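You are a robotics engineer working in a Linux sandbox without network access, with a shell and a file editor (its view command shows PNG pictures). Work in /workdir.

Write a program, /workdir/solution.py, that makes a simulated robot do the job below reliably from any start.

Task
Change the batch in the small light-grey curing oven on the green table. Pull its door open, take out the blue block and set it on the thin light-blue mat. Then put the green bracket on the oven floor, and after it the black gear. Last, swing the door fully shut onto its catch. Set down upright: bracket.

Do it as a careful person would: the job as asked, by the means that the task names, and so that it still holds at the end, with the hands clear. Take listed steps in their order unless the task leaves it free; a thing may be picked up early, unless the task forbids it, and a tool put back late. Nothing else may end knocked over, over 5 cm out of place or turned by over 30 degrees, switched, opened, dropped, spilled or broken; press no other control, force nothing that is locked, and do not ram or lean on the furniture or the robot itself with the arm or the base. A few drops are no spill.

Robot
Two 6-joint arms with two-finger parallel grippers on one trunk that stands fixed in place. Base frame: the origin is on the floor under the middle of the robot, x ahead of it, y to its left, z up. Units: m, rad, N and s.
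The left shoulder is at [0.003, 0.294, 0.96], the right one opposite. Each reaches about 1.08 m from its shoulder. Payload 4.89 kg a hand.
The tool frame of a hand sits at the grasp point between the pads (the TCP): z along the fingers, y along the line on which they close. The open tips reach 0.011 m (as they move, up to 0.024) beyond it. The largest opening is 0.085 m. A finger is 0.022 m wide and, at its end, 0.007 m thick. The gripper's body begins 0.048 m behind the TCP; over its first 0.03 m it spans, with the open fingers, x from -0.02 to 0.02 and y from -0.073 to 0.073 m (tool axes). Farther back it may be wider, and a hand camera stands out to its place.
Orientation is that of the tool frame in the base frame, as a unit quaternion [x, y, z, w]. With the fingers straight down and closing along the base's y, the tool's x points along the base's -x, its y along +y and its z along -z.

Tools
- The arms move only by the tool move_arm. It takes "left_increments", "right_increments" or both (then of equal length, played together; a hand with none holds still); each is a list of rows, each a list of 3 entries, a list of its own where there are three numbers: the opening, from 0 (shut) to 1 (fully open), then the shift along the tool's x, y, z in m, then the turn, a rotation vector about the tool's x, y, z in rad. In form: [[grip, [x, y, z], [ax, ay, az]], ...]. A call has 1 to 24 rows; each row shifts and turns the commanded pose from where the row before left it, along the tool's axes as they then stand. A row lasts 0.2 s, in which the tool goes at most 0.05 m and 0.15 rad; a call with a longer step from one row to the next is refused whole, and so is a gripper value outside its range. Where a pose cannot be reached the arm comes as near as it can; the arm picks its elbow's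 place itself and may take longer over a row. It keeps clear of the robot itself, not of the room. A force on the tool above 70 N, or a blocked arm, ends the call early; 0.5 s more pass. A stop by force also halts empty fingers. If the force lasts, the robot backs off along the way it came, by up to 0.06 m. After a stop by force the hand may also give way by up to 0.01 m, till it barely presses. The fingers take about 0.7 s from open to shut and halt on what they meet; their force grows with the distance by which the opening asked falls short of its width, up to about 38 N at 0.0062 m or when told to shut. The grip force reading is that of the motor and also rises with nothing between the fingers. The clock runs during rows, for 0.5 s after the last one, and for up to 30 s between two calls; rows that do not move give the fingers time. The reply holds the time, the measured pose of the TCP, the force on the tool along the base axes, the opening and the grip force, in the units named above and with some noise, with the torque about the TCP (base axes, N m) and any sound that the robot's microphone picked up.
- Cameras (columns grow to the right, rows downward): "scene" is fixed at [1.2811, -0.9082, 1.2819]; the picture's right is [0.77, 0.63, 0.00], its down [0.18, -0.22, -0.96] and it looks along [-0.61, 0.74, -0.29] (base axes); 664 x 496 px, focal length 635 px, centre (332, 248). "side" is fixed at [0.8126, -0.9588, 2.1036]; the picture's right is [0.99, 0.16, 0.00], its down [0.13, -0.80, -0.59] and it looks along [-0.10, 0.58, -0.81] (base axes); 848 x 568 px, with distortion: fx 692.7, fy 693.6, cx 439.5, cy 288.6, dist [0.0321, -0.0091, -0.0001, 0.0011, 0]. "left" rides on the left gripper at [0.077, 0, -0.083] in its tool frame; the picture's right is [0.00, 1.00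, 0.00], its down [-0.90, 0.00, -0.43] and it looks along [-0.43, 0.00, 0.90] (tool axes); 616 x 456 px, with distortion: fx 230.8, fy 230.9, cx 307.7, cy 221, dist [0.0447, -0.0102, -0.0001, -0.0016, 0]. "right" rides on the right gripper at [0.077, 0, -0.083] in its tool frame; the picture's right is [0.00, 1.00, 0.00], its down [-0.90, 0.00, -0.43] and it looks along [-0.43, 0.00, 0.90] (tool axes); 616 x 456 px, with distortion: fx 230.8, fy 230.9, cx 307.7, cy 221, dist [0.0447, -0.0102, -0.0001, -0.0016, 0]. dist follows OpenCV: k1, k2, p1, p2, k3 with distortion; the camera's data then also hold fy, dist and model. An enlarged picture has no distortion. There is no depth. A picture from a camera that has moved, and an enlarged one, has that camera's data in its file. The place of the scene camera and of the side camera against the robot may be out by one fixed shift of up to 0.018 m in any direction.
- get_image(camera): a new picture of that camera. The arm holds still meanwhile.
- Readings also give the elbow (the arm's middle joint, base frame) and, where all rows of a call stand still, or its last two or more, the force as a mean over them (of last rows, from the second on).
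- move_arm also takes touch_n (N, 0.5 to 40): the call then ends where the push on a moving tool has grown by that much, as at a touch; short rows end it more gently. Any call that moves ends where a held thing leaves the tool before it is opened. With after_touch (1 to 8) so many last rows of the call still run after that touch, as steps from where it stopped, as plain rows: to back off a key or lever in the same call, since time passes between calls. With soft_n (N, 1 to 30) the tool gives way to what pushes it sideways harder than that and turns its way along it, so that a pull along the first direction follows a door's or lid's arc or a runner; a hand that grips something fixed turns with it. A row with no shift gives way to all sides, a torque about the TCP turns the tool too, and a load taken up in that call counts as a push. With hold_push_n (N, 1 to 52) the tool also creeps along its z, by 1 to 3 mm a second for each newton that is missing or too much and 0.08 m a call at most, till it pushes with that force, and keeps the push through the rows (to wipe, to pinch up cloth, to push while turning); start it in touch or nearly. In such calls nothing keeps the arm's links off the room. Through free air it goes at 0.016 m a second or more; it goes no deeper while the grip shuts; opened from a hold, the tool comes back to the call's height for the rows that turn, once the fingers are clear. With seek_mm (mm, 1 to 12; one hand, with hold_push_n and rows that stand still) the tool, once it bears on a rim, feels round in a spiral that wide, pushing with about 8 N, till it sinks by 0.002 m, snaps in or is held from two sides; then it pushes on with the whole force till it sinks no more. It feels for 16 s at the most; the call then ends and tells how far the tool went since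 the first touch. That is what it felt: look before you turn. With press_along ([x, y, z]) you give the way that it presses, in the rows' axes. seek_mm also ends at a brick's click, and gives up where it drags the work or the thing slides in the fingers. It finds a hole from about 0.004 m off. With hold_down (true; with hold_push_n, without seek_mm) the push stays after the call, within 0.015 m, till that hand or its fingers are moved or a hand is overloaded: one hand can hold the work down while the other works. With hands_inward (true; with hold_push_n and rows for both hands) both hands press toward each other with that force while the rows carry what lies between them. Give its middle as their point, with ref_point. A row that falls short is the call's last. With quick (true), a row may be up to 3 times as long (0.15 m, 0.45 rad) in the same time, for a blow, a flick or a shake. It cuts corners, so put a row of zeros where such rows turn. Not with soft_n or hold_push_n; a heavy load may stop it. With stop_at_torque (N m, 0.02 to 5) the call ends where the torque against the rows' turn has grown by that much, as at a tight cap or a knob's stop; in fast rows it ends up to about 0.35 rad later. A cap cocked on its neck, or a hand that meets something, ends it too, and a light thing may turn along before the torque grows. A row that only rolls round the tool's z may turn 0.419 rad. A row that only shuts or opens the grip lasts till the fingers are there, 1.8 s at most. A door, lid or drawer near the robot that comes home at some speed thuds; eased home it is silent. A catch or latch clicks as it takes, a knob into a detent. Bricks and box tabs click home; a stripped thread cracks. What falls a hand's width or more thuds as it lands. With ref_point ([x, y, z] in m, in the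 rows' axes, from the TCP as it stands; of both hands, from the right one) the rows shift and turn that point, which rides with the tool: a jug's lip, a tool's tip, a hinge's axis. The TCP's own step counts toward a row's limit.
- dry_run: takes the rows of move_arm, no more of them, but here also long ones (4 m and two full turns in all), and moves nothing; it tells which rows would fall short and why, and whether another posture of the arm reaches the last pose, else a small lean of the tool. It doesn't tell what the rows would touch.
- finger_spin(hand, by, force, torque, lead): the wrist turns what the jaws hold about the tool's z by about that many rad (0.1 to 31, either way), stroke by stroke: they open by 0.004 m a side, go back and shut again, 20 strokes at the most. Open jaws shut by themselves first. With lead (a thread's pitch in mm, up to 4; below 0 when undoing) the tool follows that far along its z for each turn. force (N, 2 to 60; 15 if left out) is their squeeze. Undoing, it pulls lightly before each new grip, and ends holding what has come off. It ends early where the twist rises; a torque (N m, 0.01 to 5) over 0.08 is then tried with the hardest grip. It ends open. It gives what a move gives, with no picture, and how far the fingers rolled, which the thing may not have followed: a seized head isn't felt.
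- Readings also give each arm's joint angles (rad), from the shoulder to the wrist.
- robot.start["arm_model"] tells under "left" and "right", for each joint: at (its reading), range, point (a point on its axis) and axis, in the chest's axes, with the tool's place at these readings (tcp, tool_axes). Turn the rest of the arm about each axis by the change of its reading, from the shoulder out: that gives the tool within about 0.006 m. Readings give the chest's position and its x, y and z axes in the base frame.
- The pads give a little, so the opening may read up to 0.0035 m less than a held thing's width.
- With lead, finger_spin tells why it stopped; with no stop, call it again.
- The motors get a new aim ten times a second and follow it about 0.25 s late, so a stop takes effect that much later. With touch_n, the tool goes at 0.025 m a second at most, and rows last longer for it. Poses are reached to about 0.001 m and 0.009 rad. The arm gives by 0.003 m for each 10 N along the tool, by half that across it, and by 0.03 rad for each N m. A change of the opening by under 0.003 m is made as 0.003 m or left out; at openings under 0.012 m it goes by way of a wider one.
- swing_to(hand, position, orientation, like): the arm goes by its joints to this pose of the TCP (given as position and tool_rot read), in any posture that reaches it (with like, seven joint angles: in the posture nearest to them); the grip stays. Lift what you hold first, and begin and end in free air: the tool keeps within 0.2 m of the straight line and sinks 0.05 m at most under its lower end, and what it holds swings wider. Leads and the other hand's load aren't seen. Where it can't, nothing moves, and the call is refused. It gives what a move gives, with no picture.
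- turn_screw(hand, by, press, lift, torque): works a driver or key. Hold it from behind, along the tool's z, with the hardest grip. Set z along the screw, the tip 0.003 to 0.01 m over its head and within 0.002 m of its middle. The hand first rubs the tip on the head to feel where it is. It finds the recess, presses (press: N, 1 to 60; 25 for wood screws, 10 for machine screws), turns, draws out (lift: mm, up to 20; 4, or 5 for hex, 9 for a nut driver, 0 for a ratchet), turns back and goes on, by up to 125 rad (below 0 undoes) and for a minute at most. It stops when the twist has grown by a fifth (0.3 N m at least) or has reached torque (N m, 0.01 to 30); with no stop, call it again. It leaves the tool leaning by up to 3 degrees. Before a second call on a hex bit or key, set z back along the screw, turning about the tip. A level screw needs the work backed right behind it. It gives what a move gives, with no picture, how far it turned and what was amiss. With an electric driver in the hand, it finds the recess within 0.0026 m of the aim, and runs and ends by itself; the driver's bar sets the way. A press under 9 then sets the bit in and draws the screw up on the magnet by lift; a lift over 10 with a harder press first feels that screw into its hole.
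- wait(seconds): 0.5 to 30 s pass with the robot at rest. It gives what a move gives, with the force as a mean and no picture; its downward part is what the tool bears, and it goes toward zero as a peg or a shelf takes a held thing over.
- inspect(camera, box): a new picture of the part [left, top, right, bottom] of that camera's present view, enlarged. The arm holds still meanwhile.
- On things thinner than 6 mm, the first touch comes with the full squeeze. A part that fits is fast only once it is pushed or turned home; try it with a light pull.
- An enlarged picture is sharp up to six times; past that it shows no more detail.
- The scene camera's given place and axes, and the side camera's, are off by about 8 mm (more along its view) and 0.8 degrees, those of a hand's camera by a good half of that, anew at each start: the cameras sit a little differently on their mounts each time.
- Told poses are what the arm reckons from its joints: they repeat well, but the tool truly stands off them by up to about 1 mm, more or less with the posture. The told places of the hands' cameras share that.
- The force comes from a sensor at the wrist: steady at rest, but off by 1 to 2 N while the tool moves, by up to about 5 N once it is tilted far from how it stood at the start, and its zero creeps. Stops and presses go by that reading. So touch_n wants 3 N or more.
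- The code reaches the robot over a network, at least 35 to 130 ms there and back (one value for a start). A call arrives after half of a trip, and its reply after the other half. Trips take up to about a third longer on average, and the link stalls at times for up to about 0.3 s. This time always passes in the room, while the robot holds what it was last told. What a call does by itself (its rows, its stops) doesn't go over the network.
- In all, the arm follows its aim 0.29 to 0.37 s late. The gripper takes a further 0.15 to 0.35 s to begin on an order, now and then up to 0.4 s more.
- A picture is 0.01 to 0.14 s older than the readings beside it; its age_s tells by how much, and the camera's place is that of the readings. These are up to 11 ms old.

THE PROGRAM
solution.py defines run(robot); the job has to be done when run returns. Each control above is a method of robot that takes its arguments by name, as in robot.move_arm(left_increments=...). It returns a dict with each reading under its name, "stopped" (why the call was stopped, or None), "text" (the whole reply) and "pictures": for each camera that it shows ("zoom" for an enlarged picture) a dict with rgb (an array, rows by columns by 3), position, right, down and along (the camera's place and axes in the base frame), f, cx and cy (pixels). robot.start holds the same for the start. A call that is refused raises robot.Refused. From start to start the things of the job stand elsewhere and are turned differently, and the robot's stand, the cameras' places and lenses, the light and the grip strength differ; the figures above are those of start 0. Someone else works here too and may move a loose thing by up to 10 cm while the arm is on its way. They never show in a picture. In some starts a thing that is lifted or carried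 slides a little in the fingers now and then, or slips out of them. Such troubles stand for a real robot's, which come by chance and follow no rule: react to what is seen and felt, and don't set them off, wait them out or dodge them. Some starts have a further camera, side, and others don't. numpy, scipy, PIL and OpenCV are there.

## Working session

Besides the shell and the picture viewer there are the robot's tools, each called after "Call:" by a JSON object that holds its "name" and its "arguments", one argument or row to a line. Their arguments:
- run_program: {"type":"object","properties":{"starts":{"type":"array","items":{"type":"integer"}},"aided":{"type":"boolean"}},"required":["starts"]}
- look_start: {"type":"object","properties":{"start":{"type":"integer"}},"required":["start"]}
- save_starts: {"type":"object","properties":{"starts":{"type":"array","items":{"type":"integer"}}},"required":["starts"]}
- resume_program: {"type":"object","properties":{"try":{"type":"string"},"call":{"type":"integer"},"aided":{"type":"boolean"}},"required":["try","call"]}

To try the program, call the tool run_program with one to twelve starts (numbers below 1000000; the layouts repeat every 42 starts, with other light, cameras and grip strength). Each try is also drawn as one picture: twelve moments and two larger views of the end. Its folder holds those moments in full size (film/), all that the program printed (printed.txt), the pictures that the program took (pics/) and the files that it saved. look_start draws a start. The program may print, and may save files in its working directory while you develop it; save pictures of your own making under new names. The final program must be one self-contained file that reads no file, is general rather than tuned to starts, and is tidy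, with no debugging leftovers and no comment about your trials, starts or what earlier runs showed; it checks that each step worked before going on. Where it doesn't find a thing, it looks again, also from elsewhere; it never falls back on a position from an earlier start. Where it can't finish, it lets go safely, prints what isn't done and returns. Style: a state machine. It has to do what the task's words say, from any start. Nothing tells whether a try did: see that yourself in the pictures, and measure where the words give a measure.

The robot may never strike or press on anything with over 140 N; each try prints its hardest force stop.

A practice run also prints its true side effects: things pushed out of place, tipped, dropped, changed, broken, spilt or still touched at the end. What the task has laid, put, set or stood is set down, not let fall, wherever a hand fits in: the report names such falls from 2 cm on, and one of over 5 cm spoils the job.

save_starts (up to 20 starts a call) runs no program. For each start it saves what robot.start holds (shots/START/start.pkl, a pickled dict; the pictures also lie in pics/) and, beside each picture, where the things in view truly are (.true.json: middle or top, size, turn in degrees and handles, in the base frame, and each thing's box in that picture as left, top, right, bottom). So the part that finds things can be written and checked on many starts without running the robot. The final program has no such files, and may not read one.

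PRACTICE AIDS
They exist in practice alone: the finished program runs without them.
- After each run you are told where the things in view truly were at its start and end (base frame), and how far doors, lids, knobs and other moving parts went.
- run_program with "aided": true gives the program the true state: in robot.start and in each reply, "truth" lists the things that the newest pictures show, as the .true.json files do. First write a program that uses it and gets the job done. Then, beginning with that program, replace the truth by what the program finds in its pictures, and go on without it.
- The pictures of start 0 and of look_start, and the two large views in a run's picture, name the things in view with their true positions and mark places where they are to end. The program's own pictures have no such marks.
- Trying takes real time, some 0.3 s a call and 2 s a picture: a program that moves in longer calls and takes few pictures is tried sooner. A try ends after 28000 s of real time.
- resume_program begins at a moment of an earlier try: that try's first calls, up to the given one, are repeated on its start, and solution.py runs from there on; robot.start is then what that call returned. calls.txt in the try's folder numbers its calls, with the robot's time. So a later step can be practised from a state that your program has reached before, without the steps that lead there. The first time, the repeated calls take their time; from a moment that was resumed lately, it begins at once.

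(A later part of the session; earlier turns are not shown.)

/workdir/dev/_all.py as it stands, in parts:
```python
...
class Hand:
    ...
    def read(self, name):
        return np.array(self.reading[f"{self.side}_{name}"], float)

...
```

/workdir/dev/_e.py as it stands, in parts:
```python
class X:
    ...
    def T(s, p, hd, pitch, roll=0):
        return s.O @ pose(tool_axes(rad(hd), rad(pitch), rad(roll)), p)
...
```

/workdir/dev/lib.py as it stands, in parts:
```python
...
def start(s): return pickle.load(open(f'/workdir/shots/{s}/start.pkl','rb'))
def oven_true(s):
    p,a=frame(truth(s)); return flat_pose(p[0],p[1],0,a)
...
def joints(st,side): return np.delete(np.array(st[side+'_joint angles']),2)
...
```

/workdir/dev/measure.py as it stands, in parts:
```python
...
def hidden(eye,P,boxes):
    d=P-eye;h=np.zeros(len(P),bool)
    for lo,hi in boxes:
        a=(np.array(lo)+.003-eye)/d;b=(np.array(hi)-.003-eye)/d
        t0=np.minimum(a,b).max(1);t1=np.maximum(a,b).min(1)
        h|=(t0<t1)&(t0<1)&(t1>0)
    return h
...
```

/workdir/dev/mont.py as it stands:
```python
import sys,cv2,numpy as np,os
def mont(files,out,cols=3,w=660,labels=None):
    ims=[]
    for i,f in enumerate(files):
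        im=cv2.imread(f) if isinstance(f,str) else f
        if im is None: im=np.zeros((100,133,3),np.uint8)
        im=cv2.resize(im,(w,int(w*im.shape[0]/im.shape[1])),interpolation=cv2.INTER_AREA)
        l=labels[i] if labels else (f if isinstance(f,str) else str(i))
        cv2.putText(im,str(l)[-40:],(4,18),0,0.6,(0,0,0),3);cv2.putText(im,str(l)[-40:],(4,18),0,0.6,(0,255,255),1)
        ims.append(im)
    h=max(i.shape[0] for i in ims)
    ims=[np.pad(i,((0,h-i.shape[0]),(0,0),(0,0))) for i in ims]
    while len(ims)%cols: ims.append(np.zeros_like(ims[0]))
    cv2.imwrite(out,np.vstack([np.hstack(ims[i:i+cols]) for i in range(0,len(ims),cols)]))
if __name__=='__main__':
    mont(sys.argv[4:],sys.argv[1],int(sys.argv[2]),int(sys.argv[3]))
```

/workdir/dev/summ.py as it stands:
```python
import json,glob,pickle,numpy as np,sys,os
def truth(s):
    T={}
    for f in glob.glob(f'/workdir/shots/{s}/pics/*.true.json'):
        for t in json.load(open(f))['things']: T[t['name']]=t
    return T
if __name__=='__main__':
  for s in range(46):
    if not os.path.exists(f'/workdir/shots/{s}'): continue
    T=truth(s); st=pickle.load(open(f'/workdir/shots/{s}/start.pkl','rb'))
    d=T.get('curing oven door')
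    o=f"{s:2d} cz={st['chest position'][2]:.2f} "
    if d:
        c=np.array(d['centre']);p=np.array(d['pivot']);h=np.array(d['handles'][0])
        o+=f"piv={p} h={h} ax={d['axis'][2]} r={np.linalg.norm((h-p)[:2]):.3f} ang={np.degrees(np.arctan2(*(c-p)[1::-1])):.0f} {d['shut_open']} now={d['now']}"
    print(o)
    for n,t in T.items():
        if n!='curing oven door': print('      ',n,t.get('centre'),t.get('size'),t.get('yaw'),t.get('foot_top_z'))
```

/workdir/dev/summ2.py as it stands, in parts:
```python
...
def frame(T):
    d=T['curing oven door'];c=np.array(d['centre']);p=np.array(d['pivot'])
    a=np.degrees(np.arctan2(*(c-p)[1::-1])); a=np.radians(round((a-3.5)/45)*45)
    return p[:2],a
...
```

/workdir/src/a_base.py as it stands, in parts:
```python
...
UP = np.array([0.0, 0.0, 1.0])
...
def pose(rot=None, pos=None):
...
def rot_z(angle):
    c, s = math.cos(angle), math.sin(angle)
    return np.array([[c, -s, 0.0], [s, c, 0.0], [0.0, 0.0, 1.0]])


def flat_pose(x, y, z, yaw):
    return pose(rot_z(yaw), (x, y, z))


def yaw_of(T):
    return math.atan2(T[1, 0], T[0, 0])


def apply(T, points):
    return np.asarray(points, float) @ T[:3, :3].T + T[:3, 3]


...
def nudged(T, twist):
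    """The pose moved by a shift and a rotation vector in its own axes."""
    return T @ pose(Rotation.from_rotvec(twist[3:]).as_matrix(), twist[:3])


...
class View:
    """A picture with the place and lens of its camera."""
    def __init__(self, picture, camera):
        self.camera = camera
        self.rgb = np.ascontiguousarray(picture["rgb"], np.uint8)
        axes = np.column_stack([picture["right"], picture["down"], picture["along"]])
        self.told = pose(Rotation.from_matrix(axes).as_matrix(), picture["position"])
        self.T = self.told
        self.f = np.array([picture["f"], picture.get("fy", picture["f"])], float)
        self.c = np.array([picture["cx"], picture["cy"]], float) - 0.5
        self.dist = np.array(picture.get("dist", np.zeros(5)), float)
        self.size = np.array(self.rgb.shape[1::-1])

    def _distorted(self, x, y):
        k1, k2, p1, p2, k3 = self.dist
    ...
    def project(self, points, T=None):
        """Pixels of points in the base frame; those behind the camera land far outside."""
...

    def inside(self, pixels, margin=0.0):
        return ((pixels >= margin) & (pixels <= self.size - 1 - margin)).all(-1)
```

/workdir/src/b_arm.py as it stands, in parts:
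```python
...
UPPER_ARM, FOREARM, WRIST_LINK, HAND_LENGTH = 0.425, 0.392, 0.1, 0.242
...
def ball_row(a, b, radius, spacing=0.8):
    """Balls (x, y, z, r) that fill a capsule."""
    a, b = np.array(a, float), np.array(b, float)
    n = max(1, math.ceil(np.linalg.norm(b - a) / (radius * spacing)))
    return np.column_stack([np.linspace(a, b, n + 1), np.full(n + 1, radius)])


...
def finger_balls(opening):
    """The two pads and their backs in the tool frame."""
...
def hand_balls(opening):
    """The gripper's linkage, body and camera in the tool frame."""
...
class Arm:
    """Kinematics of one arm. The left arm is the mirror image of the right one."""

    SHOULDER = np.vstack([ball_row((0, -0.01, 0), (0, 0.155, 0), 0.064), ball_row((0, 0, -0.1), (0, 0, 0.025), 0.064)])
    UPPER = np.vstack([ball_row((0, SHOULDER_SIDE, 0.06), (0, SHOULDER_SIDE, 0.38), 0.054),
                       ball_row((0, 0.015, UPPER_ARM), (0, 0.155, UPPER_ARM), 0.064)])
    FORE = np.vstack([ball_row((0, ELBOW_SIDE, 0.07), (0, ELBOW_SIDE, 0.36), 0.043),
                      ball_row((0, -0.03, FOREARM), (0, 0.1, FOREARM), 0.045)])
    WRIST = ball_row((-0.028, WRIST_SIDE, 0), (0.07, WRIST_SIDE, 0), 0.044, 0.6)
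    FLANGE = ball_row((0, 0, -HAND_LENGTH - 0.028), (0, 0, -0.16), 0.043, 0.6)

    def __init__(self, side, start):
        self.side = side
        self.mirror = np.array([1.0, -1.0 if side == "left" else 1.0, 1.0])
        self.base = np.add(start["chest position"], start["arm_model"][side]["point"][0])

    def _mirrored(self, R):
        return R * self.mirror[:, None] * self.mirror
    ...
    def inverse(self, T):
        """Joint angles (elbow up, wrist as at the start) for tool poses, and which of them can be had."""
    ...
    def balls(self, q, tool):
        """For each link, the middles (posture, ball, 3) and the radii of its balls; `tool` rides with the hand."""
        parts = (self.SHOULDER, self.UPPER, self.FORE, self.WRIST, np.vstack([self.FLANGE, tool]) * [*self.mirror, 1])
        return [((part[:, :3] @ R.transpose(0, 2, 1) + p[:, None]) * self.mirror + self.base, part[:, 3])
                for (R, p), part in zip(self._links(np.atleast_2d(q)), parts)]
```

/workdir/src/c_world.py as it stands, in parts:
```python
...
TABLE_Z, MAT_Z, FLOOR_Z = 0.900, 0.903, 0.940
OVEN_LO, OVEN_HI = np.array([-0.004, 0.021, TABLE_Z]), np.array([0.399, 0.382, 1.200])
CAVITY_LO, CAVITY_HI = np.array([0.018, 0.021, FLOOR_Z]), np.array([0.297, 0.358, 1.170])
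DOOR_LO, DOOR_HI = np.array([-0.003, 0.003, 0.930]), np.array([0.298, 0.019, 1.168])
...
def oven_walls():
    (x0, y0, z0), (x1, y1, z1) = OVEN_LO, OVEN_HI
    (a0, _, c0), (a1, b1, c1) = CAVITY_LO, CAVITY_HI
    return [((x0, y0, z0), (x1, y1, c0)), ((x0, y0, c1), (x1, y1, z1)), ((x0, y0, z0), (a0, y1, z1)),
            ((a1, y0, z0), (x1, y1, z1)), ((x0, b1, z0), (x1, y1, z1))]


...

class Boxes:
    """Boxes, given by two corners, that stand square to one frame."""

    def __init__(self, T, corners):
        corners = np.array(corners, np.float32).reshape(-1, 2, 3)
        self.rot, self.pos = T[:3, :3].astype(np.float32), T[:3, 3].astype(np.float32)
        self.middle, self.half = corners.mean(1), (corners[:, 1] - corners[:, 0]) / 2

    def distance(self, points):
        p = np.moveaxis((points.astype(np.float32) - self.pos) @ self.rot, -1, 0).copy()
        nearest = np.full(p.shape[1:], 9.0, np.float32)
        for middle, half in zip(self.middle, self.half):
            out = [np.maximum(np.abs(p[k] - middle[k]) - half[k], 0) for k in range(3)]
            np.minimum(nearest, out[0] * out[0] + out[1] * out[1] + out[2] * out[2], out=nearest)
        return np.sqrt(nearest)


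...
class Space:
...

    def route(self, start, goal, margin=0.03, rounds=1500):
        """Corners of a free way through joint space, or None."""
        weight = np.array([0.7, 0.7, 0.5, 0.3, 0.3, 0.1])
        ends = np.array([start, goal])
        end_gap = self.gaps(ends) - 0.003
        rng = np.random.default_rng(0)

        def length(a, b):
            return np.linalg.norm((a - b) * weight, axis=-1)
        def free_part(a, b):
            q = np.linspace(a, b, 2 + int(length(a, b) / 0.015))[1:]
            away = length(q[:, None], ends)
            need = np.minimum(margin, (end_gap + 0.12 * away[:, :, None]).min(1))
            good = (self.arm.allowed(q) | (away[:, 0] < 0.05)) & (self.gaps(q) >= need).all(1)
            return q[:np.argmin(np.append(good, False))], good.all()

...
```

View /workdir/dev/m1.png

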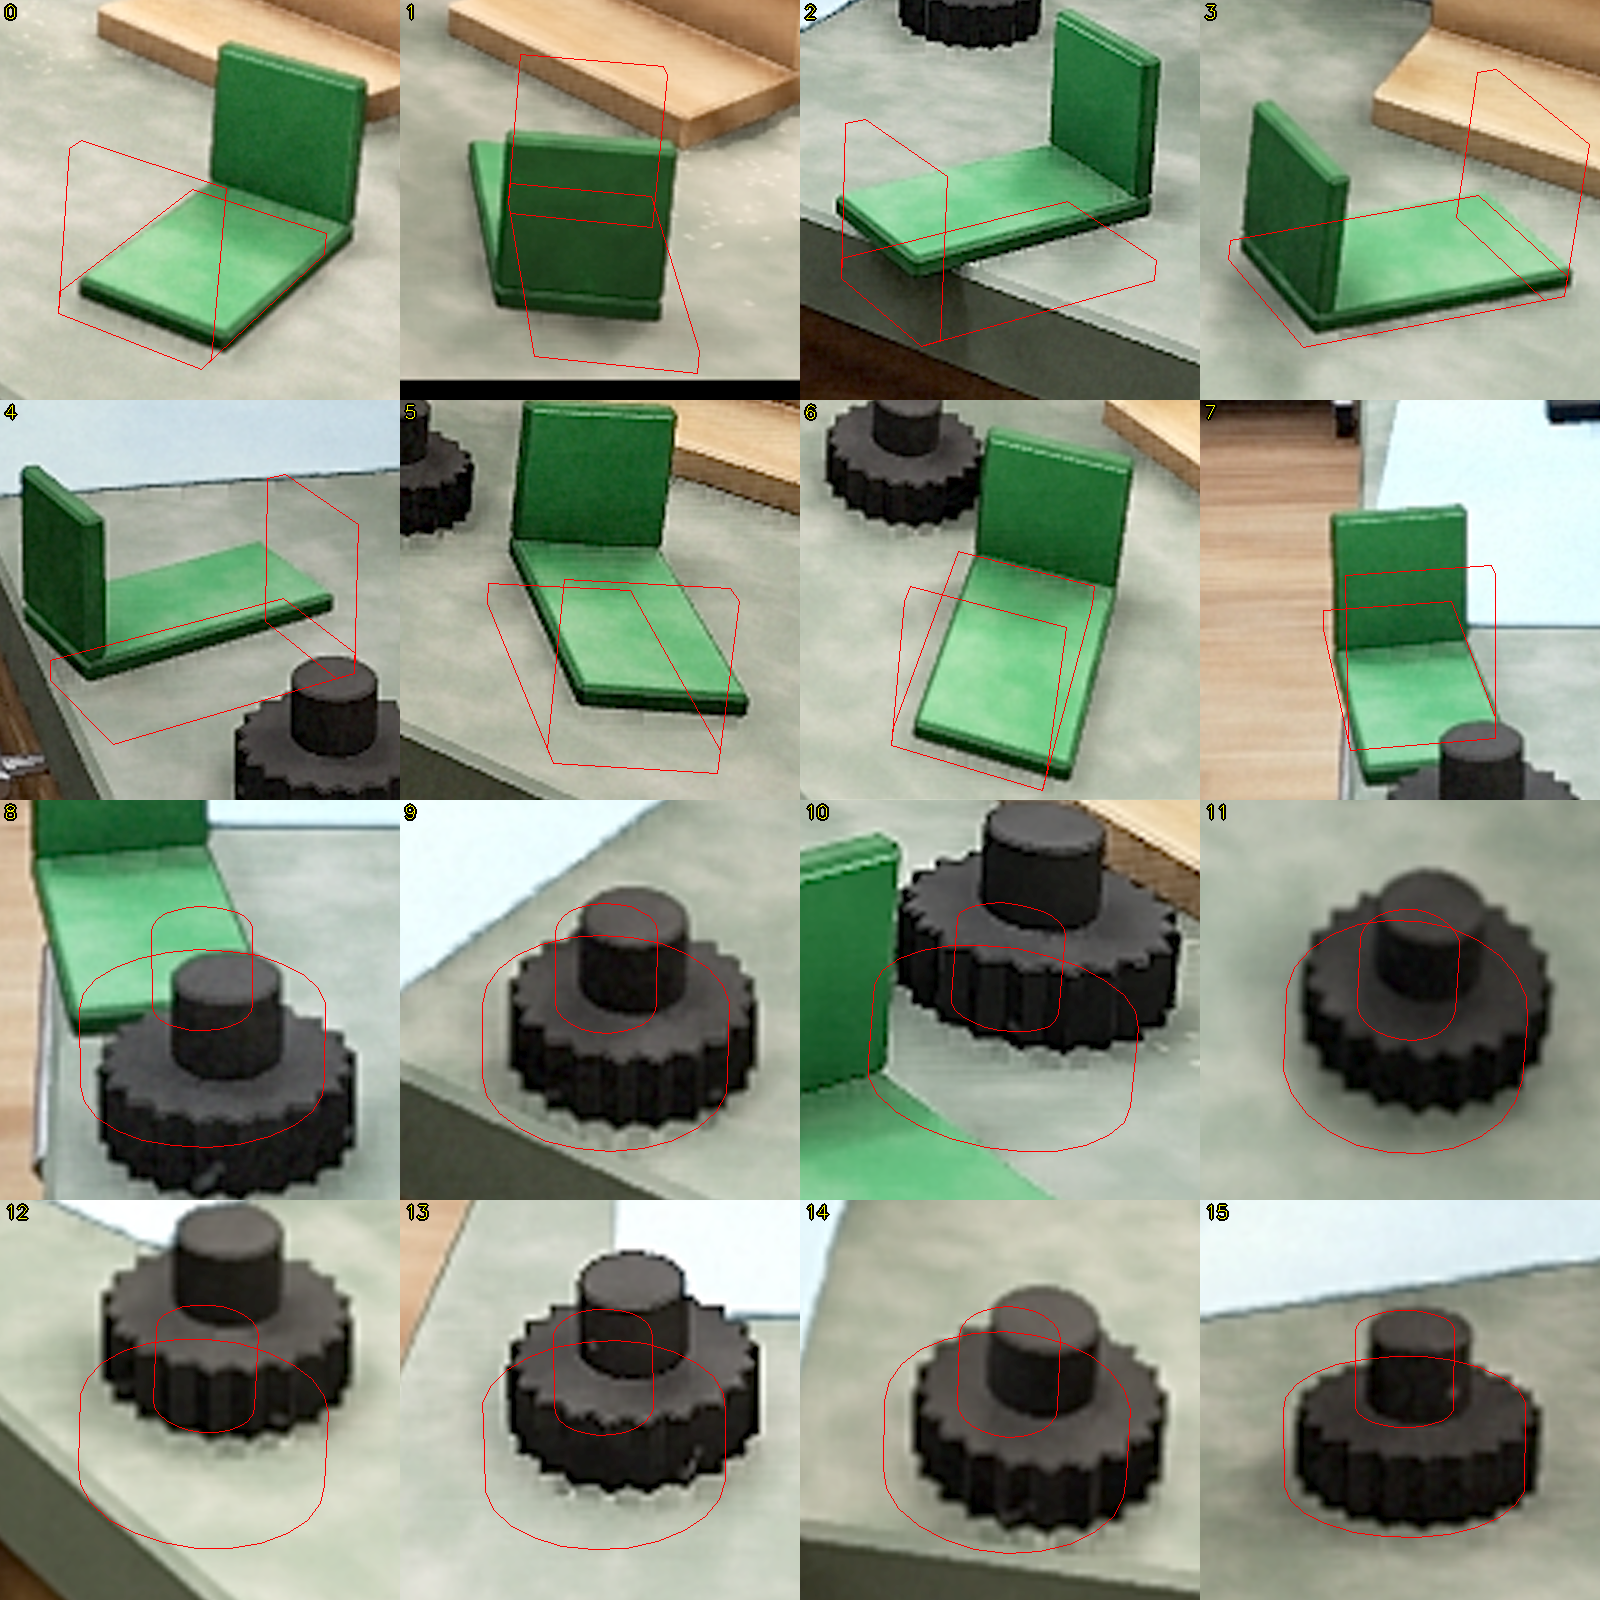

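```bash
cd /workdir/dev && time python3 measure.py; python3 mont.py m2.png 5 390 $(for s in 0 1 3 4 5 6 8 9 10 13 14 15 16 21 26 28 32 35 36 39; do echo ../shots/$s/pics/000_scene.png; done)
```

```text
Traceback (most recent call last):
  File "/workdir/dev/measure.py", line 57, in <module>
    for n in '005_right 006_zoom 009_right 010_zoom 014_zoom 019_right 000_right'.split(): V.append((load_view(P+n+'.png'),oven_true(2),0,'h2'))
                                                                                                     ~~~~~~~~~^^^^^^^^^^^^
  File "/workdir/dev/lib.py", line 14, in load_view
    d=json.load(open(png[:-4]+'.json')); d['rgb']=cv2.imread(png)[:,:,::-1]
                ~~~~^^^^^^^^^^^^^^^^^^
FileNotFoundError: [Errno 2] No such file or directory: 'runs/006_start2/pics/005_right.json'

real	0m0.522s
user	0m0.529s
sys	0m0.083s
```

View /workdir/dev/m2.png

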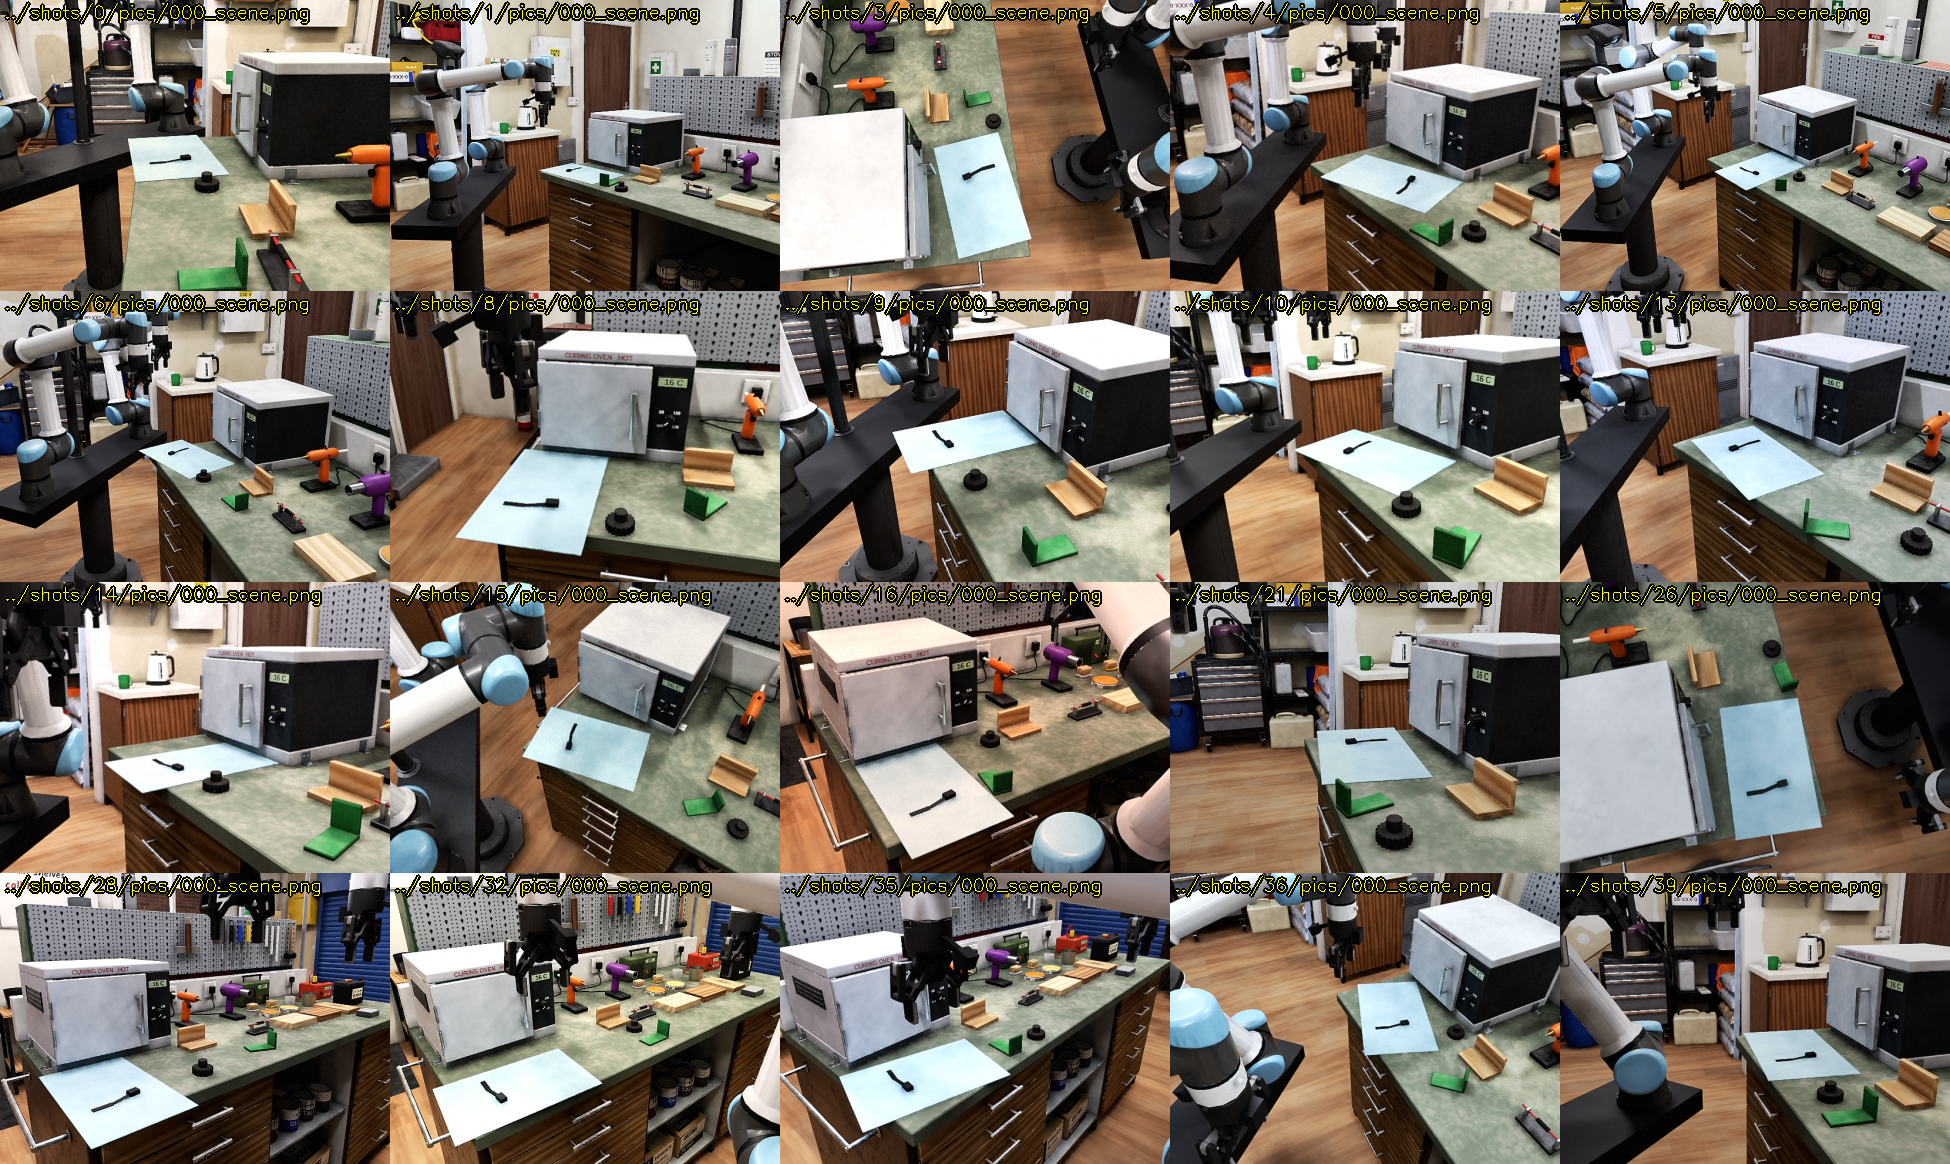

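```bash
cd /workdir && python3 dev/measure.py
```

```text
{'x0': -0.002, 'x1': 0.3968, 'xc0': 0.0157, 'xc1': 0.2977, 'y0': 0.0221, 'y1': 0.3808, 'zf': 0.9404, 'zc': 1.1726, 'zt': 1.1975, 'ov': 0.001, 'dx0': -0.0001, 'dx1': 0.2956, 'dy0': 0.0046, 'dy1': 0.0179, 'dz0': 0.9306, 'dz1': 1.1681, 'sx0': 0.312, 'sx1': 0.3824, 'sz0': 1.1186, 'sz1': 1.141, 'sy': 0.0198, 'yb': 0.37, 'bx1': 0.403, 'by0': 0.0257, 'ty0': 0.0212, 'tx0': -0.0048}
[('h2', array([ 0.0009, -0.0035,  0.0145, -0.0065,  0.0069,  0.0118])), ('s2', array([-0.008 ,  0.015 ,  0.0198,  0.0027, -0.008 , -0.0079])), ('scene0_', array([-0.0077,  0.0084,  0.0014, -0.008 ,  0.0116, -0.0042])), ('scene10_', array([ 0.0005, -0.0005, -0.0038, -0.0026,  0.0004,  0.0084]))]
('base front', False) 170 0.69; ('base front', True) 83 0.33; ('disp', False) 1202 0.12; ('disp', True) 288 0.12; ('door foot', False) 220 0.18; ('door foot', True) 77 0.21; ('door head', False) 268 0.09; ('door head', True) 24 0.14; ('door left', False) 196 0.33; ('door left', True) 39 0.45; ('door right', False) 58 0.1; ('floor right', False) 24 0.24; ('floor right', True) 96 0.23; ('jamb', False) 24 0.12; ('jamb', True) 57 0.15; ('lintel', False) 24 0.42; ('lintel', True) 24 0.88; ('panel foot', False) 297 0.12; ('panel foot', True) 164 0.24; ('panel head', False) 296 0.13; ('panel head', True) 49 0.26; ('panel right', False) 47 0.27; ('panel right', True) 73 0.22; ('side head', False) 221 0.11; ('side head', True) 5 0.87; ('sill', False) 24 2.13; ('sill', True) 96 1.61; ('top front', False) 301 0.15; ('top front', True) 20 0.31; 
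```

```bash
cd /workdir && cp -r src dev/src_old && python3 - <<'EOF'
import re
s=open('src/b_arm.py').read()
s=s.replace("FLANGE = ball_row((0, 0, -HAND_LENGTH - 0.028), (0, 0, -0.16), 0.043, 0.6)","FLANGE = ball_row((0, 0, -HAND_LENGTH - 0.032), (0, 0, -0.16), 0.045, 0.6)")
open('src/b_arm.py','w').write(s)
s=open('src/c_world.py').read()
i=s.index('class Boxes:'); j=s.index('    def route(')
new='''def hidden(eye, points, boxes):
    """Which points lie behind one of the boxes, seen from the eye."""
    ray = points - eye
    ray = np.where(np.abs(ray) < 1e-9, 1e-9, ray)
    covered = np.zeros(ray.shape[:-1], bool)
    for lo, hi in boxes:
        a, b = (lo - eye) / ray, (hi - eye) / ray
        enter, leave = np.minimum(a, b).max(-1), np.maximum(a, b).min(-1)
        covered |= (enter < leave) & (enter < 1) & (leave > 0)
    return covered


# ---------------------------------------------------------------------------
# Obstacles and the free space between them
# ---------------------------------------------------------------------------

GOOD_GAP, LEAST_GAP = 0.02, 0.006


class Boxes:
    """Boxes, given by two corners, that stand square to one frame; round ones are upright cylinders.

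    Fingertips and loads may come much nearer to touchable ones than the rest of the arm may.
    """

    def __init__(self, T, corners, touchable=False, is_round=False):
        corners = np.array(corners, np.float32).reshape(-1, 2, 3)
        self.rot, self.pos = T[:3, :3].astype(np.float32), T[:3, 3].astype(np.float32)
        self.middle, self.half = corners.mean(1), (corners[:, 1] - corners[:, 0]) / 2
        self.touchable, self.is_round = touchable, is_round

    def distance(self, points):
        x, y, z = np.moveaxis((points.astype(np.float32) - self.pos) @ self.rot, -1, 0).copy()
        if self.is_round:
            x, y = np.hypot(x, y), np.zeros_like(y)
        nearest = np.full(x.shape, 9.0, np.float32)
        for middle, half in zip(self.middle, self.half):
            a, b, c = (np.maximum(np.abs(p - m) - h, 0) for p, m, h in zip((x, y, z), middle, half))
            np.minimum(nearest, a * a + b * b + c * c, out=nearest)
        return np.sqrt(nearest)


class Balls:
    """An obstacle made of balls."""

    touchable = False

    def __init__(self, middles, radii):
        self.middles, self.radii = middles.astype(np.float32), radii.astype(np.float32)

    def distance(self, points):
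        p = points.astype(np.float32)
        square = (p * p).sum(-1)[..., None] - 2 * p @ self.middles.T + (self.middles ** 2).sum(-1)
        return (np.sqrt(np.maximum(square, 0)) - self.radii).min(-1)


class Clutter:
    """Whatever else stands on the table, from a map of heights over the cells of the oven's frame."""

    touchable = False
    CELL = 0.01
    X, Y = np.arange(-0.10, 1.0, CELL), np.arange(-0.40, 0.40, CELL)
    Z = TABLE_Z + np.arange(0.5, 32) * CELL

    def __init__(self, oven, heights):
        self.to_oven = np.linalg.inv(oven)
        solid = self.Z - TABLE_Z < heights[..., None]
        self.field = (ndimage.distance_transform_edt(~solid) - 0.5).astype(np.float32) * self.CELL

    @classmethod
    def cells(cls):
        return np.stack(np.meshgrid(cls.X, cls.Y, indexing="ij"), -1)

    def distance(self, points):
        index = (apply(self.to_oven, points) - (self.X[0], self.Y[0], self.Z[0])) / self.CELL
        within = np.clip(index, 0, np.array(self.field.shape) - 1)
        near = ndimage.map_coordinates(self.field, np.moveaxis(within, -1, 0), order=1)
        beyond = np.linalg.norm(index - within, axis=-1) * self.CELL
        return np.where(beyond > 0.02, np.hypot(np.maximum(near, 0), beyond), near)


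def gap_between(a, b):
    """For each posture, the least gap between two sets of balls."""
    (A, ra), (B, rb) = a, b
    square = (A * A).sum(-1)[:, :, None] - 2 * A @ B.transpose(0, 2, 1) + (B * B).sum(-1)[:, None]
    return (np.sqrt(np.maximum(square, 0)) - ra[:, None] - rb).min((1, 2))


def gap_to(obstacles, middles, radii, delicate):
    """The least gap of each set of balls; the last `delicate` balls may come near touchable things."""
    least = np.full(len(middles), 9.0)
    for obstacle in obstacles:
        gap = obstacle.distance(middles) - radii
        if obstacle.touchable:
            gap[:, -delicate:] *= 5
        least = np.minimum(least, gap.min(1))
    return least


class Space:
    """Tells how clear of its surroundings an arm is, and finds ways through them."""

    def __init__(self, arm, obstacles, opening):
        self.arm, self.obstacles = arm, obstacles
        self.tool = np.vstack([hand_balls(opening), finger_balls(opening)])
        self.tips = len(finger_balls(opening))

    def gaps(self, q):
        """The least gap for each posture."""
        shoulder, upper, fore, wrist, tool = self.arm.balls(q, self.tool)
        middles, radii = (np.concatenate([part[k] for part in (upper, fore, wrist, tool)], 1 - k) for k in (0, 1))
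        hand = (tool[0][:, -len(self.tool)::3], tool[1][-len(self.tool)::3])
        trunk = (np.concatenate([shoulder[0], upper[0][:, ::2]], 1), np.concatenate([shoulder[1], upper[1][::2]]))
        ends = (np.concatenate([wrist[0], tool[0][:, :-self.tips:2], fore[0][:, -4:]], 1),
                np.concatenate([wrist[1], tool[1][:-self.tips:2], fore[1][-4:]]))
        own = np.minimum(gap_between(ends, trunk), gap_between(hand, fore)) - 0.005
        return np.minimum(gap_to(self.obstacles, middles, radii, self.tips), own)

    def rate(self, poses):
        """The least gap for each tool pose; -1 for those out of reach."""
        q, ok = self.arm.inverse(poses)
        gaps = np.full(len(q), -1.0)
        if ok.any():
            gaps[ok] = self.gaps(q[ok])
        return gaps

    def rate_way(self, poses):
        """The least gap along a row of poses; -1 where the arm can't follow it."""
        q, ok = self.arm.inverse(np.array(poses))
        if not ok.all() or np.abs(np.diff(q, axis=0)).max(initial=0) > 0.8:
            return -1.0
        return float(self.gaps(q).min())

'''
s=s[:i]+new+s[j:]
s=s.replace("need = np.minimum(margin, (end_gap + 0.12 * away[:, :, None]).min(1))","need = np.minimum(margin, (end_gap + 0.12 * away).min(1))")
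s=s.replace("& (self.gaps(q) >= need).all(1)","& (self.gaps(q) >= need)")
s=s.replace("OVEN_LO, OVEN_HI = np.array([-0.004, 0.021, TABLE_Z]), np.array([0.399, 0.382, 1.200])","OVEN_LO, OVEN_HI = np.array([-0.004, 0.021, TABLE_Z]), np.array([0.398, 0.382, 1.199])")
s=s.replace("CAVITY_LO, CAVITY_HI = np.array([0.018, 0.021, FLOOR_Z]), np.array([0.297, 0.358, 1.170])","CAVITY_LO, CAVITY_HI = np.array([0.017, 0.021, FLOOR_Z]), np.array([0.297, 0.358, 1.170])")
open('src/c_world.py','w').write(s)
EOF
cat > src/e_oven.py <<'EOF'
# ---------------------------------------------------------------------------
# Finding the oven, and with it how each camera sits on its mount
# ---------------------------------------------------------------------------

def ramp(value, low, high):
    return np.clip((value - low) / (high - low), 0, 1)


def sample(image, view, points, outside=0.0):
    """The values that an image of this view shows at points of the base frame."""
    pixels = view.project(points).astype(np.float32).reshape(-1, points.shape[-2], 2)
    values = cv2.remap(image, pixels, None, cv2.INTER_LINEAR, borderMode=cv2.BORDER_CONSTANT, borderValue=outside)
    return values.reshape(points.shape[:-1] + image.shape[2:])


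def oven_patches():
    """Spots on and round the shut oven: place, outward direction, kind of colour and weight."""
    front, right, left = (0, -1, 0), (1, 0, 0), (-1, 0, 0)
    spots = []

    def add(xs, ys, zs, normal, kind, weight=1.0):
        spots.extend((np.array([x, y, z]), np.array(normal), kind, weight) for x in xs for y in ys for z in zs)

    add((0.32, 0.38), (0.02,), (0.97, 1.08, 1.155), front, "dark", 2.0)
    add((0.03, 0.15, 0.27), (0.0,), (0.97, 1.08, 1.155), front, "light")
    add((0.03, 0.15, 0.32, 0.38), (0.02,), (0.92, 1.186), front, "light")
    add((0.4,), (0.05, 0.2, 0.35), (0.97, 1.08, 1.155), right, "dark")
    add((0.4,), (0.05, 0.2, 0.35), (0.92, 1.186), right, "light")
    add((0.0,), (0.05, 0.2, 0.35), (0.97, 1.186), left, "light")
    add((0.02, 0.2, 0.37), (0.045, 0.2, 0.35), (1.198,), UP, "light")
    add((0.44, 0.55, 0.7, 0.85), (-0.28, -0.15, -0.02), (TABLE_Z,), UP, "green", 0.7)
    add((0.44,), (0.1, 0.3), (TABLE_Z,), right, "green", 0.7)
    return spots


def oven_guesses(views, count=4):
    """The likeliest poses of the oven, from its black panel, light shell and the green table beside it."""
    cell, pad = 0.012, 80
    xs, ys = np.arange(0.15, 1.1, cell), np.arange(-0.8, 1.0, cell)
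    wide = np.stack(np.meshgrid(xs[0] + cell * np.arange(-pad, len(xs) + pad),
                                ys[0] + cell * np.arange(-pad, len(ys) + pad), indexing="ij"), -1)
    patches = oven_patches()
    seen = []
    for view in views:
        rgb = cv2.GaussianBlur(view.rgb, (0, 0), 1.5).astype(np.float32) + 4
        red, green, blue = np.log(rgb).transpose(2, 0, 1)
        value, tint = rgb.max(-1), 1 - rgb.min(-1) / rgb.max(-1)
        greenish = ramp(green - (red + blue) / 2, 0.01, 0.05) * ramp(red - green, 0.12, 0.04) * ramp(blue - green, 0.0, -0.04)
        kinds = {"dark": ramp(value, 70, 45), "green": greenish * ramp(value, 40, 60),
                 "light": ramp(value, 70, 110) * ramp(tint, 0.3, 0.2) * (1 - greenish)}
        clear = view.unblocked()
        maps = {(kind, z): sample(((kinds[kind] - 0.5) * clear).astype(np.float32), view, np.insert(wide, 2, z, -1))
                for kind, z in {(kind, place[2]) for place, _, kind, _ in patches}}
        seen.append((view.T[:3, 3], maps))
    yaws = np.radians(np.arange(-170, -9, 5))
    score = np.zeros((len(yaws), len(xs), len(ys)), np.float32)
    for k, yaw in enumerate(yaws):
        for place, normal, kind, weight in patches:
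            offset, normal = rot_z(yaw) @ place, rot_z(yaw) @ normal
            i, j = pad + np.round(offset[:2] / cell).astype(int)
            for eye, maps in seen:
                facing = (eye - offset) @ normal - xs[:, None] * normal[0] - ys * normal[1] > 0.04
                score[k] += weight * facing * maps[kind, place[2]][i:i + len(xs), j:j + len(ys)]
    peaks = np.argwhere(score == ndimage.maximum_filter(score, 9))
    peaks = peaks[np.argsort(-score[tuple(peaks.T)])[:count]]
    return [flat_pose(xs[i], ys[j], 0, yaws[k]) for k, i, j in peaks]


def oven_edges(eye, shut):
    """The oven's clear edges as seen from `eye`: both ends, and the side that is the lighter."""
    left, jamb, right, front, back = -0.004, 0.2977, 0.3968, 0.022, 0.381
    foot, head, top = 0.9404, 1.1726, 1.1975
    edges = [((jamb + 0.008, front, foot), (right, front, foot), -UP),
             ((jamb + 0.008, 0.021, head), (right, 0.021, head), UP),
             ((0.312, 0.02, 1.1186), (0.3824, 0.02, 1.1186), UP), ((0.312, 0.02, 1.141), (0.3824, 0.02, 1.141), -UP),
             ((0.312, 0.02, 1.1186), (0.312, 0.02, 1.141), (1, 0, 0)), ((0.3824, 0.02, 1.1186), (0.3824, 0.02, 1.141), (-1, 0, 0))]
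    if eye[0] > right + 0.02:
        edges += [((right, front, foot), (right, back, foot), -UP), ((right, front, head), (right, back, head), UP)]
    elif eye[0] < right - 0.01:
        edges += [((right, front, foot), (right, front, head), (1, 0, 0))]
    if eye[2] > top + 0.03:
        edges += [((left, 0.021, top), (right, 0.021, top), UP)]
        edges += [((left, front, top), (left, back, top), (1, 0, 0))] * int(eye[0] > left)
        edges += [((right, front, top), (right, back, top), (-1, 0, 0))] * int(eye[0] < right)
    if shut:
        depth = 0.0046 if eye[0] < 0.2956 else 0.0179
        edges += [((0.2956, depth, 0.945), (0.2956, depth, 1.168), (-1, 0, 0))]
        edges += [((0.02, 0.0179, 1.1681), (0.2956, 0.0179, 1.1681), (0, -1, 0))] * int(eye[2] > 1.19)
    else:
        edges += [((jamb, front, foot), (jamb, front + 0.1, foot), (-1, 0, 0))]
    return np.array(edges, float)


def edge_profiles(view, T, edges, blockers, reach):
    """Points along edges that stand in frame T, their normals in the picture, and the contrast across them."""
    parts = np.linspace(0.1, 0.9, 10)[:, None, None]
    points = (edges[:, 0] + parts * (edges[:, 1] - edges[:, 0])).reshape(-1, 3)
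    along, lighter = (np.tile(v, (len(parts), 1)) for v in (edges[:, 1] - edges[:, 0], edges[:, 2]))
    at, ahead, beside = (view.project(apply(T, points + 1e-3 * v)) for v in (0, along, lighter))
    tangent = (ahead - at) / (np.linalg.norm(ahead - at, axis=1, keepdims=True) + 1e-12)
    normal = tangent[:, ::-1] * (1, -1)
    normal *= np.sign((normal * (beside - at)).sum(1, keepdims=True))
    offsets = np.arange(-reach, reach + 0.01, 0.5)
    grid = at[:, None, None] + offsets[:, None, None] * normal[:, None, None] + np.array([[-2], [0], [2]]) * tangent[:, None, None]
    profile = ndimage.map_coordinates(view.grey(), [grid[..., 1], grid[..., 0]], order=1, mode="nearest").mean(-1)
    slope = 2 * ndimage.gaussian_filter1d(profile, 1.5, axis=1, order=1)
    eye = apply(np.linalg.inv(T), view.T[:3, 3])
    shown = view.inside(at, 4) & ~hidden(eye, points, blockers) & (sample(view.unblocked(), view, apply(T, points)) > 0.5)
    return points[shown], at[shown], normal[shown], offsets, slope[shown]


def match_oven(view, oven, shut, slack):
    """Where the picture shows the oven's edges, if the oven stands within `slack` of its pose."""
    eye = apply(np.linalg.inv(oven), view.T[:3, 3])
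    scale = view.f[0] / np.linalg.norm(eye - (0.3, 0.05, 1.05))
    wide, narrow = max(2, round(slack * scale)), max(2.0, 0.3 * slack * scale)
    body = [(OVEN_LO + 0.005, OVEN_HI - 0.005), (DOOR_LO + 0.004, DOOR_HI - 0.004)] if shut else [
        (np.add(lo, 0.004), np.subtract(hi, 0.004)) for lo, hi in oven_walls()]
    points, at, normal, offsets, slope = edge_profiles(view, oven, oven_edges(eye, shut), body, math.ceil(1.5 * wide + narrow))
    if len(points) < 15:
        return None
    rows = np.arange(len(points))
    shifts = np.stack(np.meshgrid(*[np.arange(-wide, wide + 1)] * 2), -1).reshape(-1, 2)
    across = shifts @ normal.T
    soft = ndimage.gaussian_filter1d(np.clip(slope, 0, 20), narrow, axis=1)
    gain = soft[rows, np.round(2 * (across - offsets[0])).astype(int)].sum(1)
    centre = across[np.argmax(gain * (1 - 0.1 * (shifts ** 2).sum(1) / wide ** 2))]
    near = np.exp(-0.5 * ((offsets - centre[:, None]) / narrow) ** 2) * (np.abs(offsets - centre[:, None]) < 1.6 * narrow)
    k = np.clip((slope * near).argmax(1), 1, len(offsets) - 2)
    a, b, c = slope[rows, k - 1], slope[rows, k], slope[rows, k + 1]
    found = offsets[k] + 0.5 * np.clip(0.5 * (a - c) / np.minimum(a - 2 * b + c, -1e-6), -1, 1)
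    return view, points, at + found[:, None] * normal, normal, ramp(b, 4, 20)


def fit_oven(views, oven, mounts, slacks, shut=True):
    """Refines the oven's pose and the cameras' mounts together. Also tells how many edge points fit."""
    cameras = sorted({view.camera for view in views})
    hand, fixed = [0.004, 0.004, 0.007] + [0.006] * 3, [0.008, 0.008, 0.014] + [0.009] * 3
    sigma = np.concatenate([[0.1] * 3] + [hand if name in ("left", "right") else fixed for name in cameras])
    prior = np.append([*oven[:2, 3], yaw_of(oven)], np.zeros(6 * len(cameras)))
    x = np.concatenate([prior[:3]] + [mounts.get(name, np.zeros(6)) for name in cameras])

    def unpack(x):
        return flat_pose(x[0], x[1], 0, x[2]), dict(zip(cameras, x[3:].reshape(-1, 6)))

    def misses(x, matches):
        oven, mounts = unpack(x)
        return np.concatenate([((view.project(apply(oven, points), nudged(view.told, mounts[view.camera])) - target) * normal).sum(1)
                               for view, points, target, normal, _ in matches])

    for slack in slacks:
        oven, mounts = unpack(x)
        for view in views:
            view.T = nudged(view.told, mounts[view.camera])
        matches = [m for m in (match_oven(view, oven, shut, slack) for view in views) if m]
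        if not matches:
            return oven, mounts, 0.0
        weight = np.concatenate([m[4] for m in matches])
        width = max(0.6, 150 * slack)

        def residuals(x):
            miss = misses(x, matches)
            return np.append(np.sign(miss) * np.sqrt(np.log1p((miss / width) ** 2)) * weight, (x - prior) / sigma)

        x = optimize.least_squares(residuals, x, x_scale=sigma, max_nfev=10).x
    oven, mounts = unpack(x)
    for view in views:
        view.T = nudged(view.told, mounts[view.camera])
    return oven, mounts, float((weight * (np.abs(misses(x, matches)) < 0.7)).sum())


EOF
python3 - <<'EOF'
s=open('/workdir/src/a_base.py').read()
s=s.replace('''        self.size = np.array(self.rgb.shape[1::-1])
''','''        self.size = np.array(self.rgb.shape[1::-1])
        self.in_front = []
''')
s=s.replace('''    def inside(self, pixels, margin=0.0):
        return ((pixels >= margin) & (pixels <= self.size - 1 - margin)).all(-1)
''','''    def inside(self, pixels, margin=0.0):
        return ((pixels >= margin) & (pixels <= self.size - 1 - margin)).all(-1)

    def grey(self):
        return cv2.cvtColor(self.rgb, cv2.COLOR_RGB2GRAY).astype(np.float32)

    def unblocked(self):
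        """1 where none of the balls `in_front` (the robot) covers the picture, else 0."""
        mask = np.ones(self.rgb.shape[:2], np.float32)
        for middles, radii in self.in_front:
            depths = (middles - self.T[:3, 3]) @ self.T[:3, 2]
            for pixel, radius, depth in zip(self.project(middles), radii, depths):
                if depth > 1.2 * radius and self.inside(pixel, -300):
                    cv2.circle(mask, pixel.round().astype(int).tolist(), int(1.1 * self.f[0] * radius / depth + 2), 0.0, -1)
        return mask
''')
open('/workdir/src/a_base.py','w').write(s)
EOF
cat >> dev/lib.py <<'EOF'

def robot_balls(st,reading,camera):
    out=[]
    for side in('left','right'):
        a=Arm(side,st);w=reading[side+'_grip_width']
        parts=a.balls(joints(reading,side),np.vstack([hand_balls(w),finger_balls(w)]))
        out+=[(m[0],r+0.003) for m,r in parts]
    return out
def start_views(s):
    st=start(s);V=[View(p,c) for c,p in st['pictures'].items()]
    for v in V: v.in_front=robot_balls(st,st,v.camera)
    return V
def oven_err(O,s):
    D=np.linalg.inv(oven_true(s))@O
    return np.r_[(apply(D,(0.2,0.02,0))[:2]-(0.2,0.02))*1000,np.degrees(yaw_of(D))].round(1)
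ALL=sorted(int(x) for x in os.listdir('/workdir/shots'))
EOF
cat > dev/t8.py <<'EOF'
from lib import *
import time
for s in (ALL if len(sys.argv)<2 else map(int,sys.argv[1:])):
    V=start_views(s);t=time.time();G=oven_guesses(V);t1=time.time()
    F=[fit_oven(V,g,{},(0.035,0.015,0.006,0.003)) for g in G[:3]]
    k=int(np.argmax([f[2] for f in F]))
    print(s,len(V),oven_err(G[0],s),k,oven_err(F[k][0],s),[int(f[2]) for f in F],round(t1-t,1),round(time.time()-t1,1))
EOF
cd dev && python3 t8.py 0 2 3 16 26 14
```

```text
0 4 [-9.2 13.4  0. ] 0 [3.5 2.8 0.3] [266, 51, 37] 0.5 0.6
2 4 [ -0.3 104.3 -10. ] 0 [ 7.7 -1.7 -0.1] [135, 43, 41] 0.5 0.5
3 4 [-16.  -2.   0.] 0 [-4.5  4.5 -0. ] [233, 36, 17] 0.5 0.5
16 4 [44.5 54.4  0. ] 0 [ 6.3 -4.3 -0. ] [251, 54, 44] 0.5 0.5
26 4 [16. 10.  0.] 0 [ 8.  -1.6 -0.1] [169, 23, 35] 0.5 0.5
14 4 [-28.3  46.7   0. ] 0 [ 9.7 -1.2 -0. ] [174, 35, 20] 0.5 0.5
```

```bash
cd /workdir/dev && python3 t8.py > t8.out; awk '{print}' t8.out | tr -s ' ' | cut -c1-70 | paste - - | column -t -s$'\t'
```

```text
bash: column: command not found
```

```bash
cd /workdir/dev && python3 - <<'EOF'
import re,numpy as np
R=[]
for l in open('t8.out'):
    b=re.findall(r'\[([^\]]*)\]',l);c=np.array(b[0].split(),float);f=np.array(b[1].split(),float);sc=eval(b[2]);k=int(l.split(']')[1].split()[0])
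    R.append((*f,max(sc),sorted(sc)[-2]))
    if k or np.hypot(*f[:2])>13 or abs(f[2])>0.8 or max(sc)<100 or np.hypot(*c[:2])>70: print(l.strip())
R=np.array(R);print(len(R),R.mean(0).round(1),R.std(0).round(1))
EOF
```

```text
1 4 [-50.2  40.3   0. ] 1 [-19.6   5.3   0.5] [236, 238, 72] 0.8 0.8
2 4 [ -0.3 104.3 -10. ] 0 [ 7.7 -1.7 -0.1] [135, 43, 41] 0.8 0.7
5 4 [-24.3  30.7 -10. ] 0 [-10.2 -10.    0.4] [246, 16, 41] 0.8 0.6
6 4 [ 1.  39.1 -5. ] 0 [-10.3   8.2   0.3] [241, 12, 49] 0.6 0.8
16 4 [44.5 54.4  0. ] 0 [ 6.3 -4.3 -0. ] [251, 54, 44] 0.8 0.8
23 3 [-95.   80.5 -15. ] 1 [ 0.6 -6.7  0.6] [113, 114, 107] 0.6 0.5
34 4 [-58. 140.   0.] 0 [ 0.9 46.9 -0.1] [139, 45, 54] 0.8 0.9
40 4 [-58.7  48.8   0. ] 1 [-6.1 -2.2  0.5] [233, 233, 39] 0.8 0.8
44 4 [16.3  3.5  0. ] 1 [ 1.4  0.3 -0.2] [196, 210, 41] 0.8 0.9
45 4 [17.5 15.4  5. ] 1 [-16.3   9.    0.1] [112, 116, 27] 0.8 0.8
47 3 [10.2 14.3 -5. ] 0 [10.6  9.9 -0.5] [126, 22, 3] 0.6 0.5
48 3 [-84.9  56.6   0. ] 0 [-38.9   0.    1.1] [128, 18, 52] 0.6 0.6
50 3 [17.7 23.3  0. ] 0 [3.6 6.6 0.5] [93, 32, 32] 0.6 0.4
53 4 [-93.3  46.7   0. ] 0 [-34.    3.4   0.6] [160, 7, 41] 0.9 0.7
56 4 [73.5 46.7  0. ] 0 [52. 12. -0.] [102, 32, 11] 0.9 0.8
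57 4 [-10.3  13.8   5. ] 0 [-20.2  -9.3   0.6] [245, 17, 31] 0.9 1.0
72 3 [ 10.3  47.  -10. ] 1 [4.1 4.5 0.2] [118, 118, 34] 0.6 0.5
76 3 [-10.   8.   0.] 1 [ 2.8 -6.2  0.3] [170, 170, 170] 0.6 0.6
85 3 [43.1 48.8  0. ] 0 [ 6.8  4.3 -0. ] [96, 15, 19] 0.6 0.4
86 4 [-8.2 45.4 -5. ] 1 [-2.2 -0.6  0.1] [142, 162, 32] 0.8 0.9
96 4 [ 40.8 -47.2  40. ] 1 [0.6 6.  0.2] [48, 230, 137] 0.8 0.8
102 4 [-0.7  4.9  0. ] 1 [-5.9 -6.2  0.5] [220, 220, 40] 0.8 0.9
118 3 [26. 68.  0.] 0 [-0.7 56.8  0.5] [123, 115, 51] 0.6 0.6
127 4 [-50.2  74.2   0. ] 0 [-10.2  69.1   0.4] [132, 46, 20] 0.8 1.0
86 [-8.000e-01  3.200e+00  2.000e-01  2.058e+02  8.400e+01] [10.  11.4  0.3 51.2 65.7]
```

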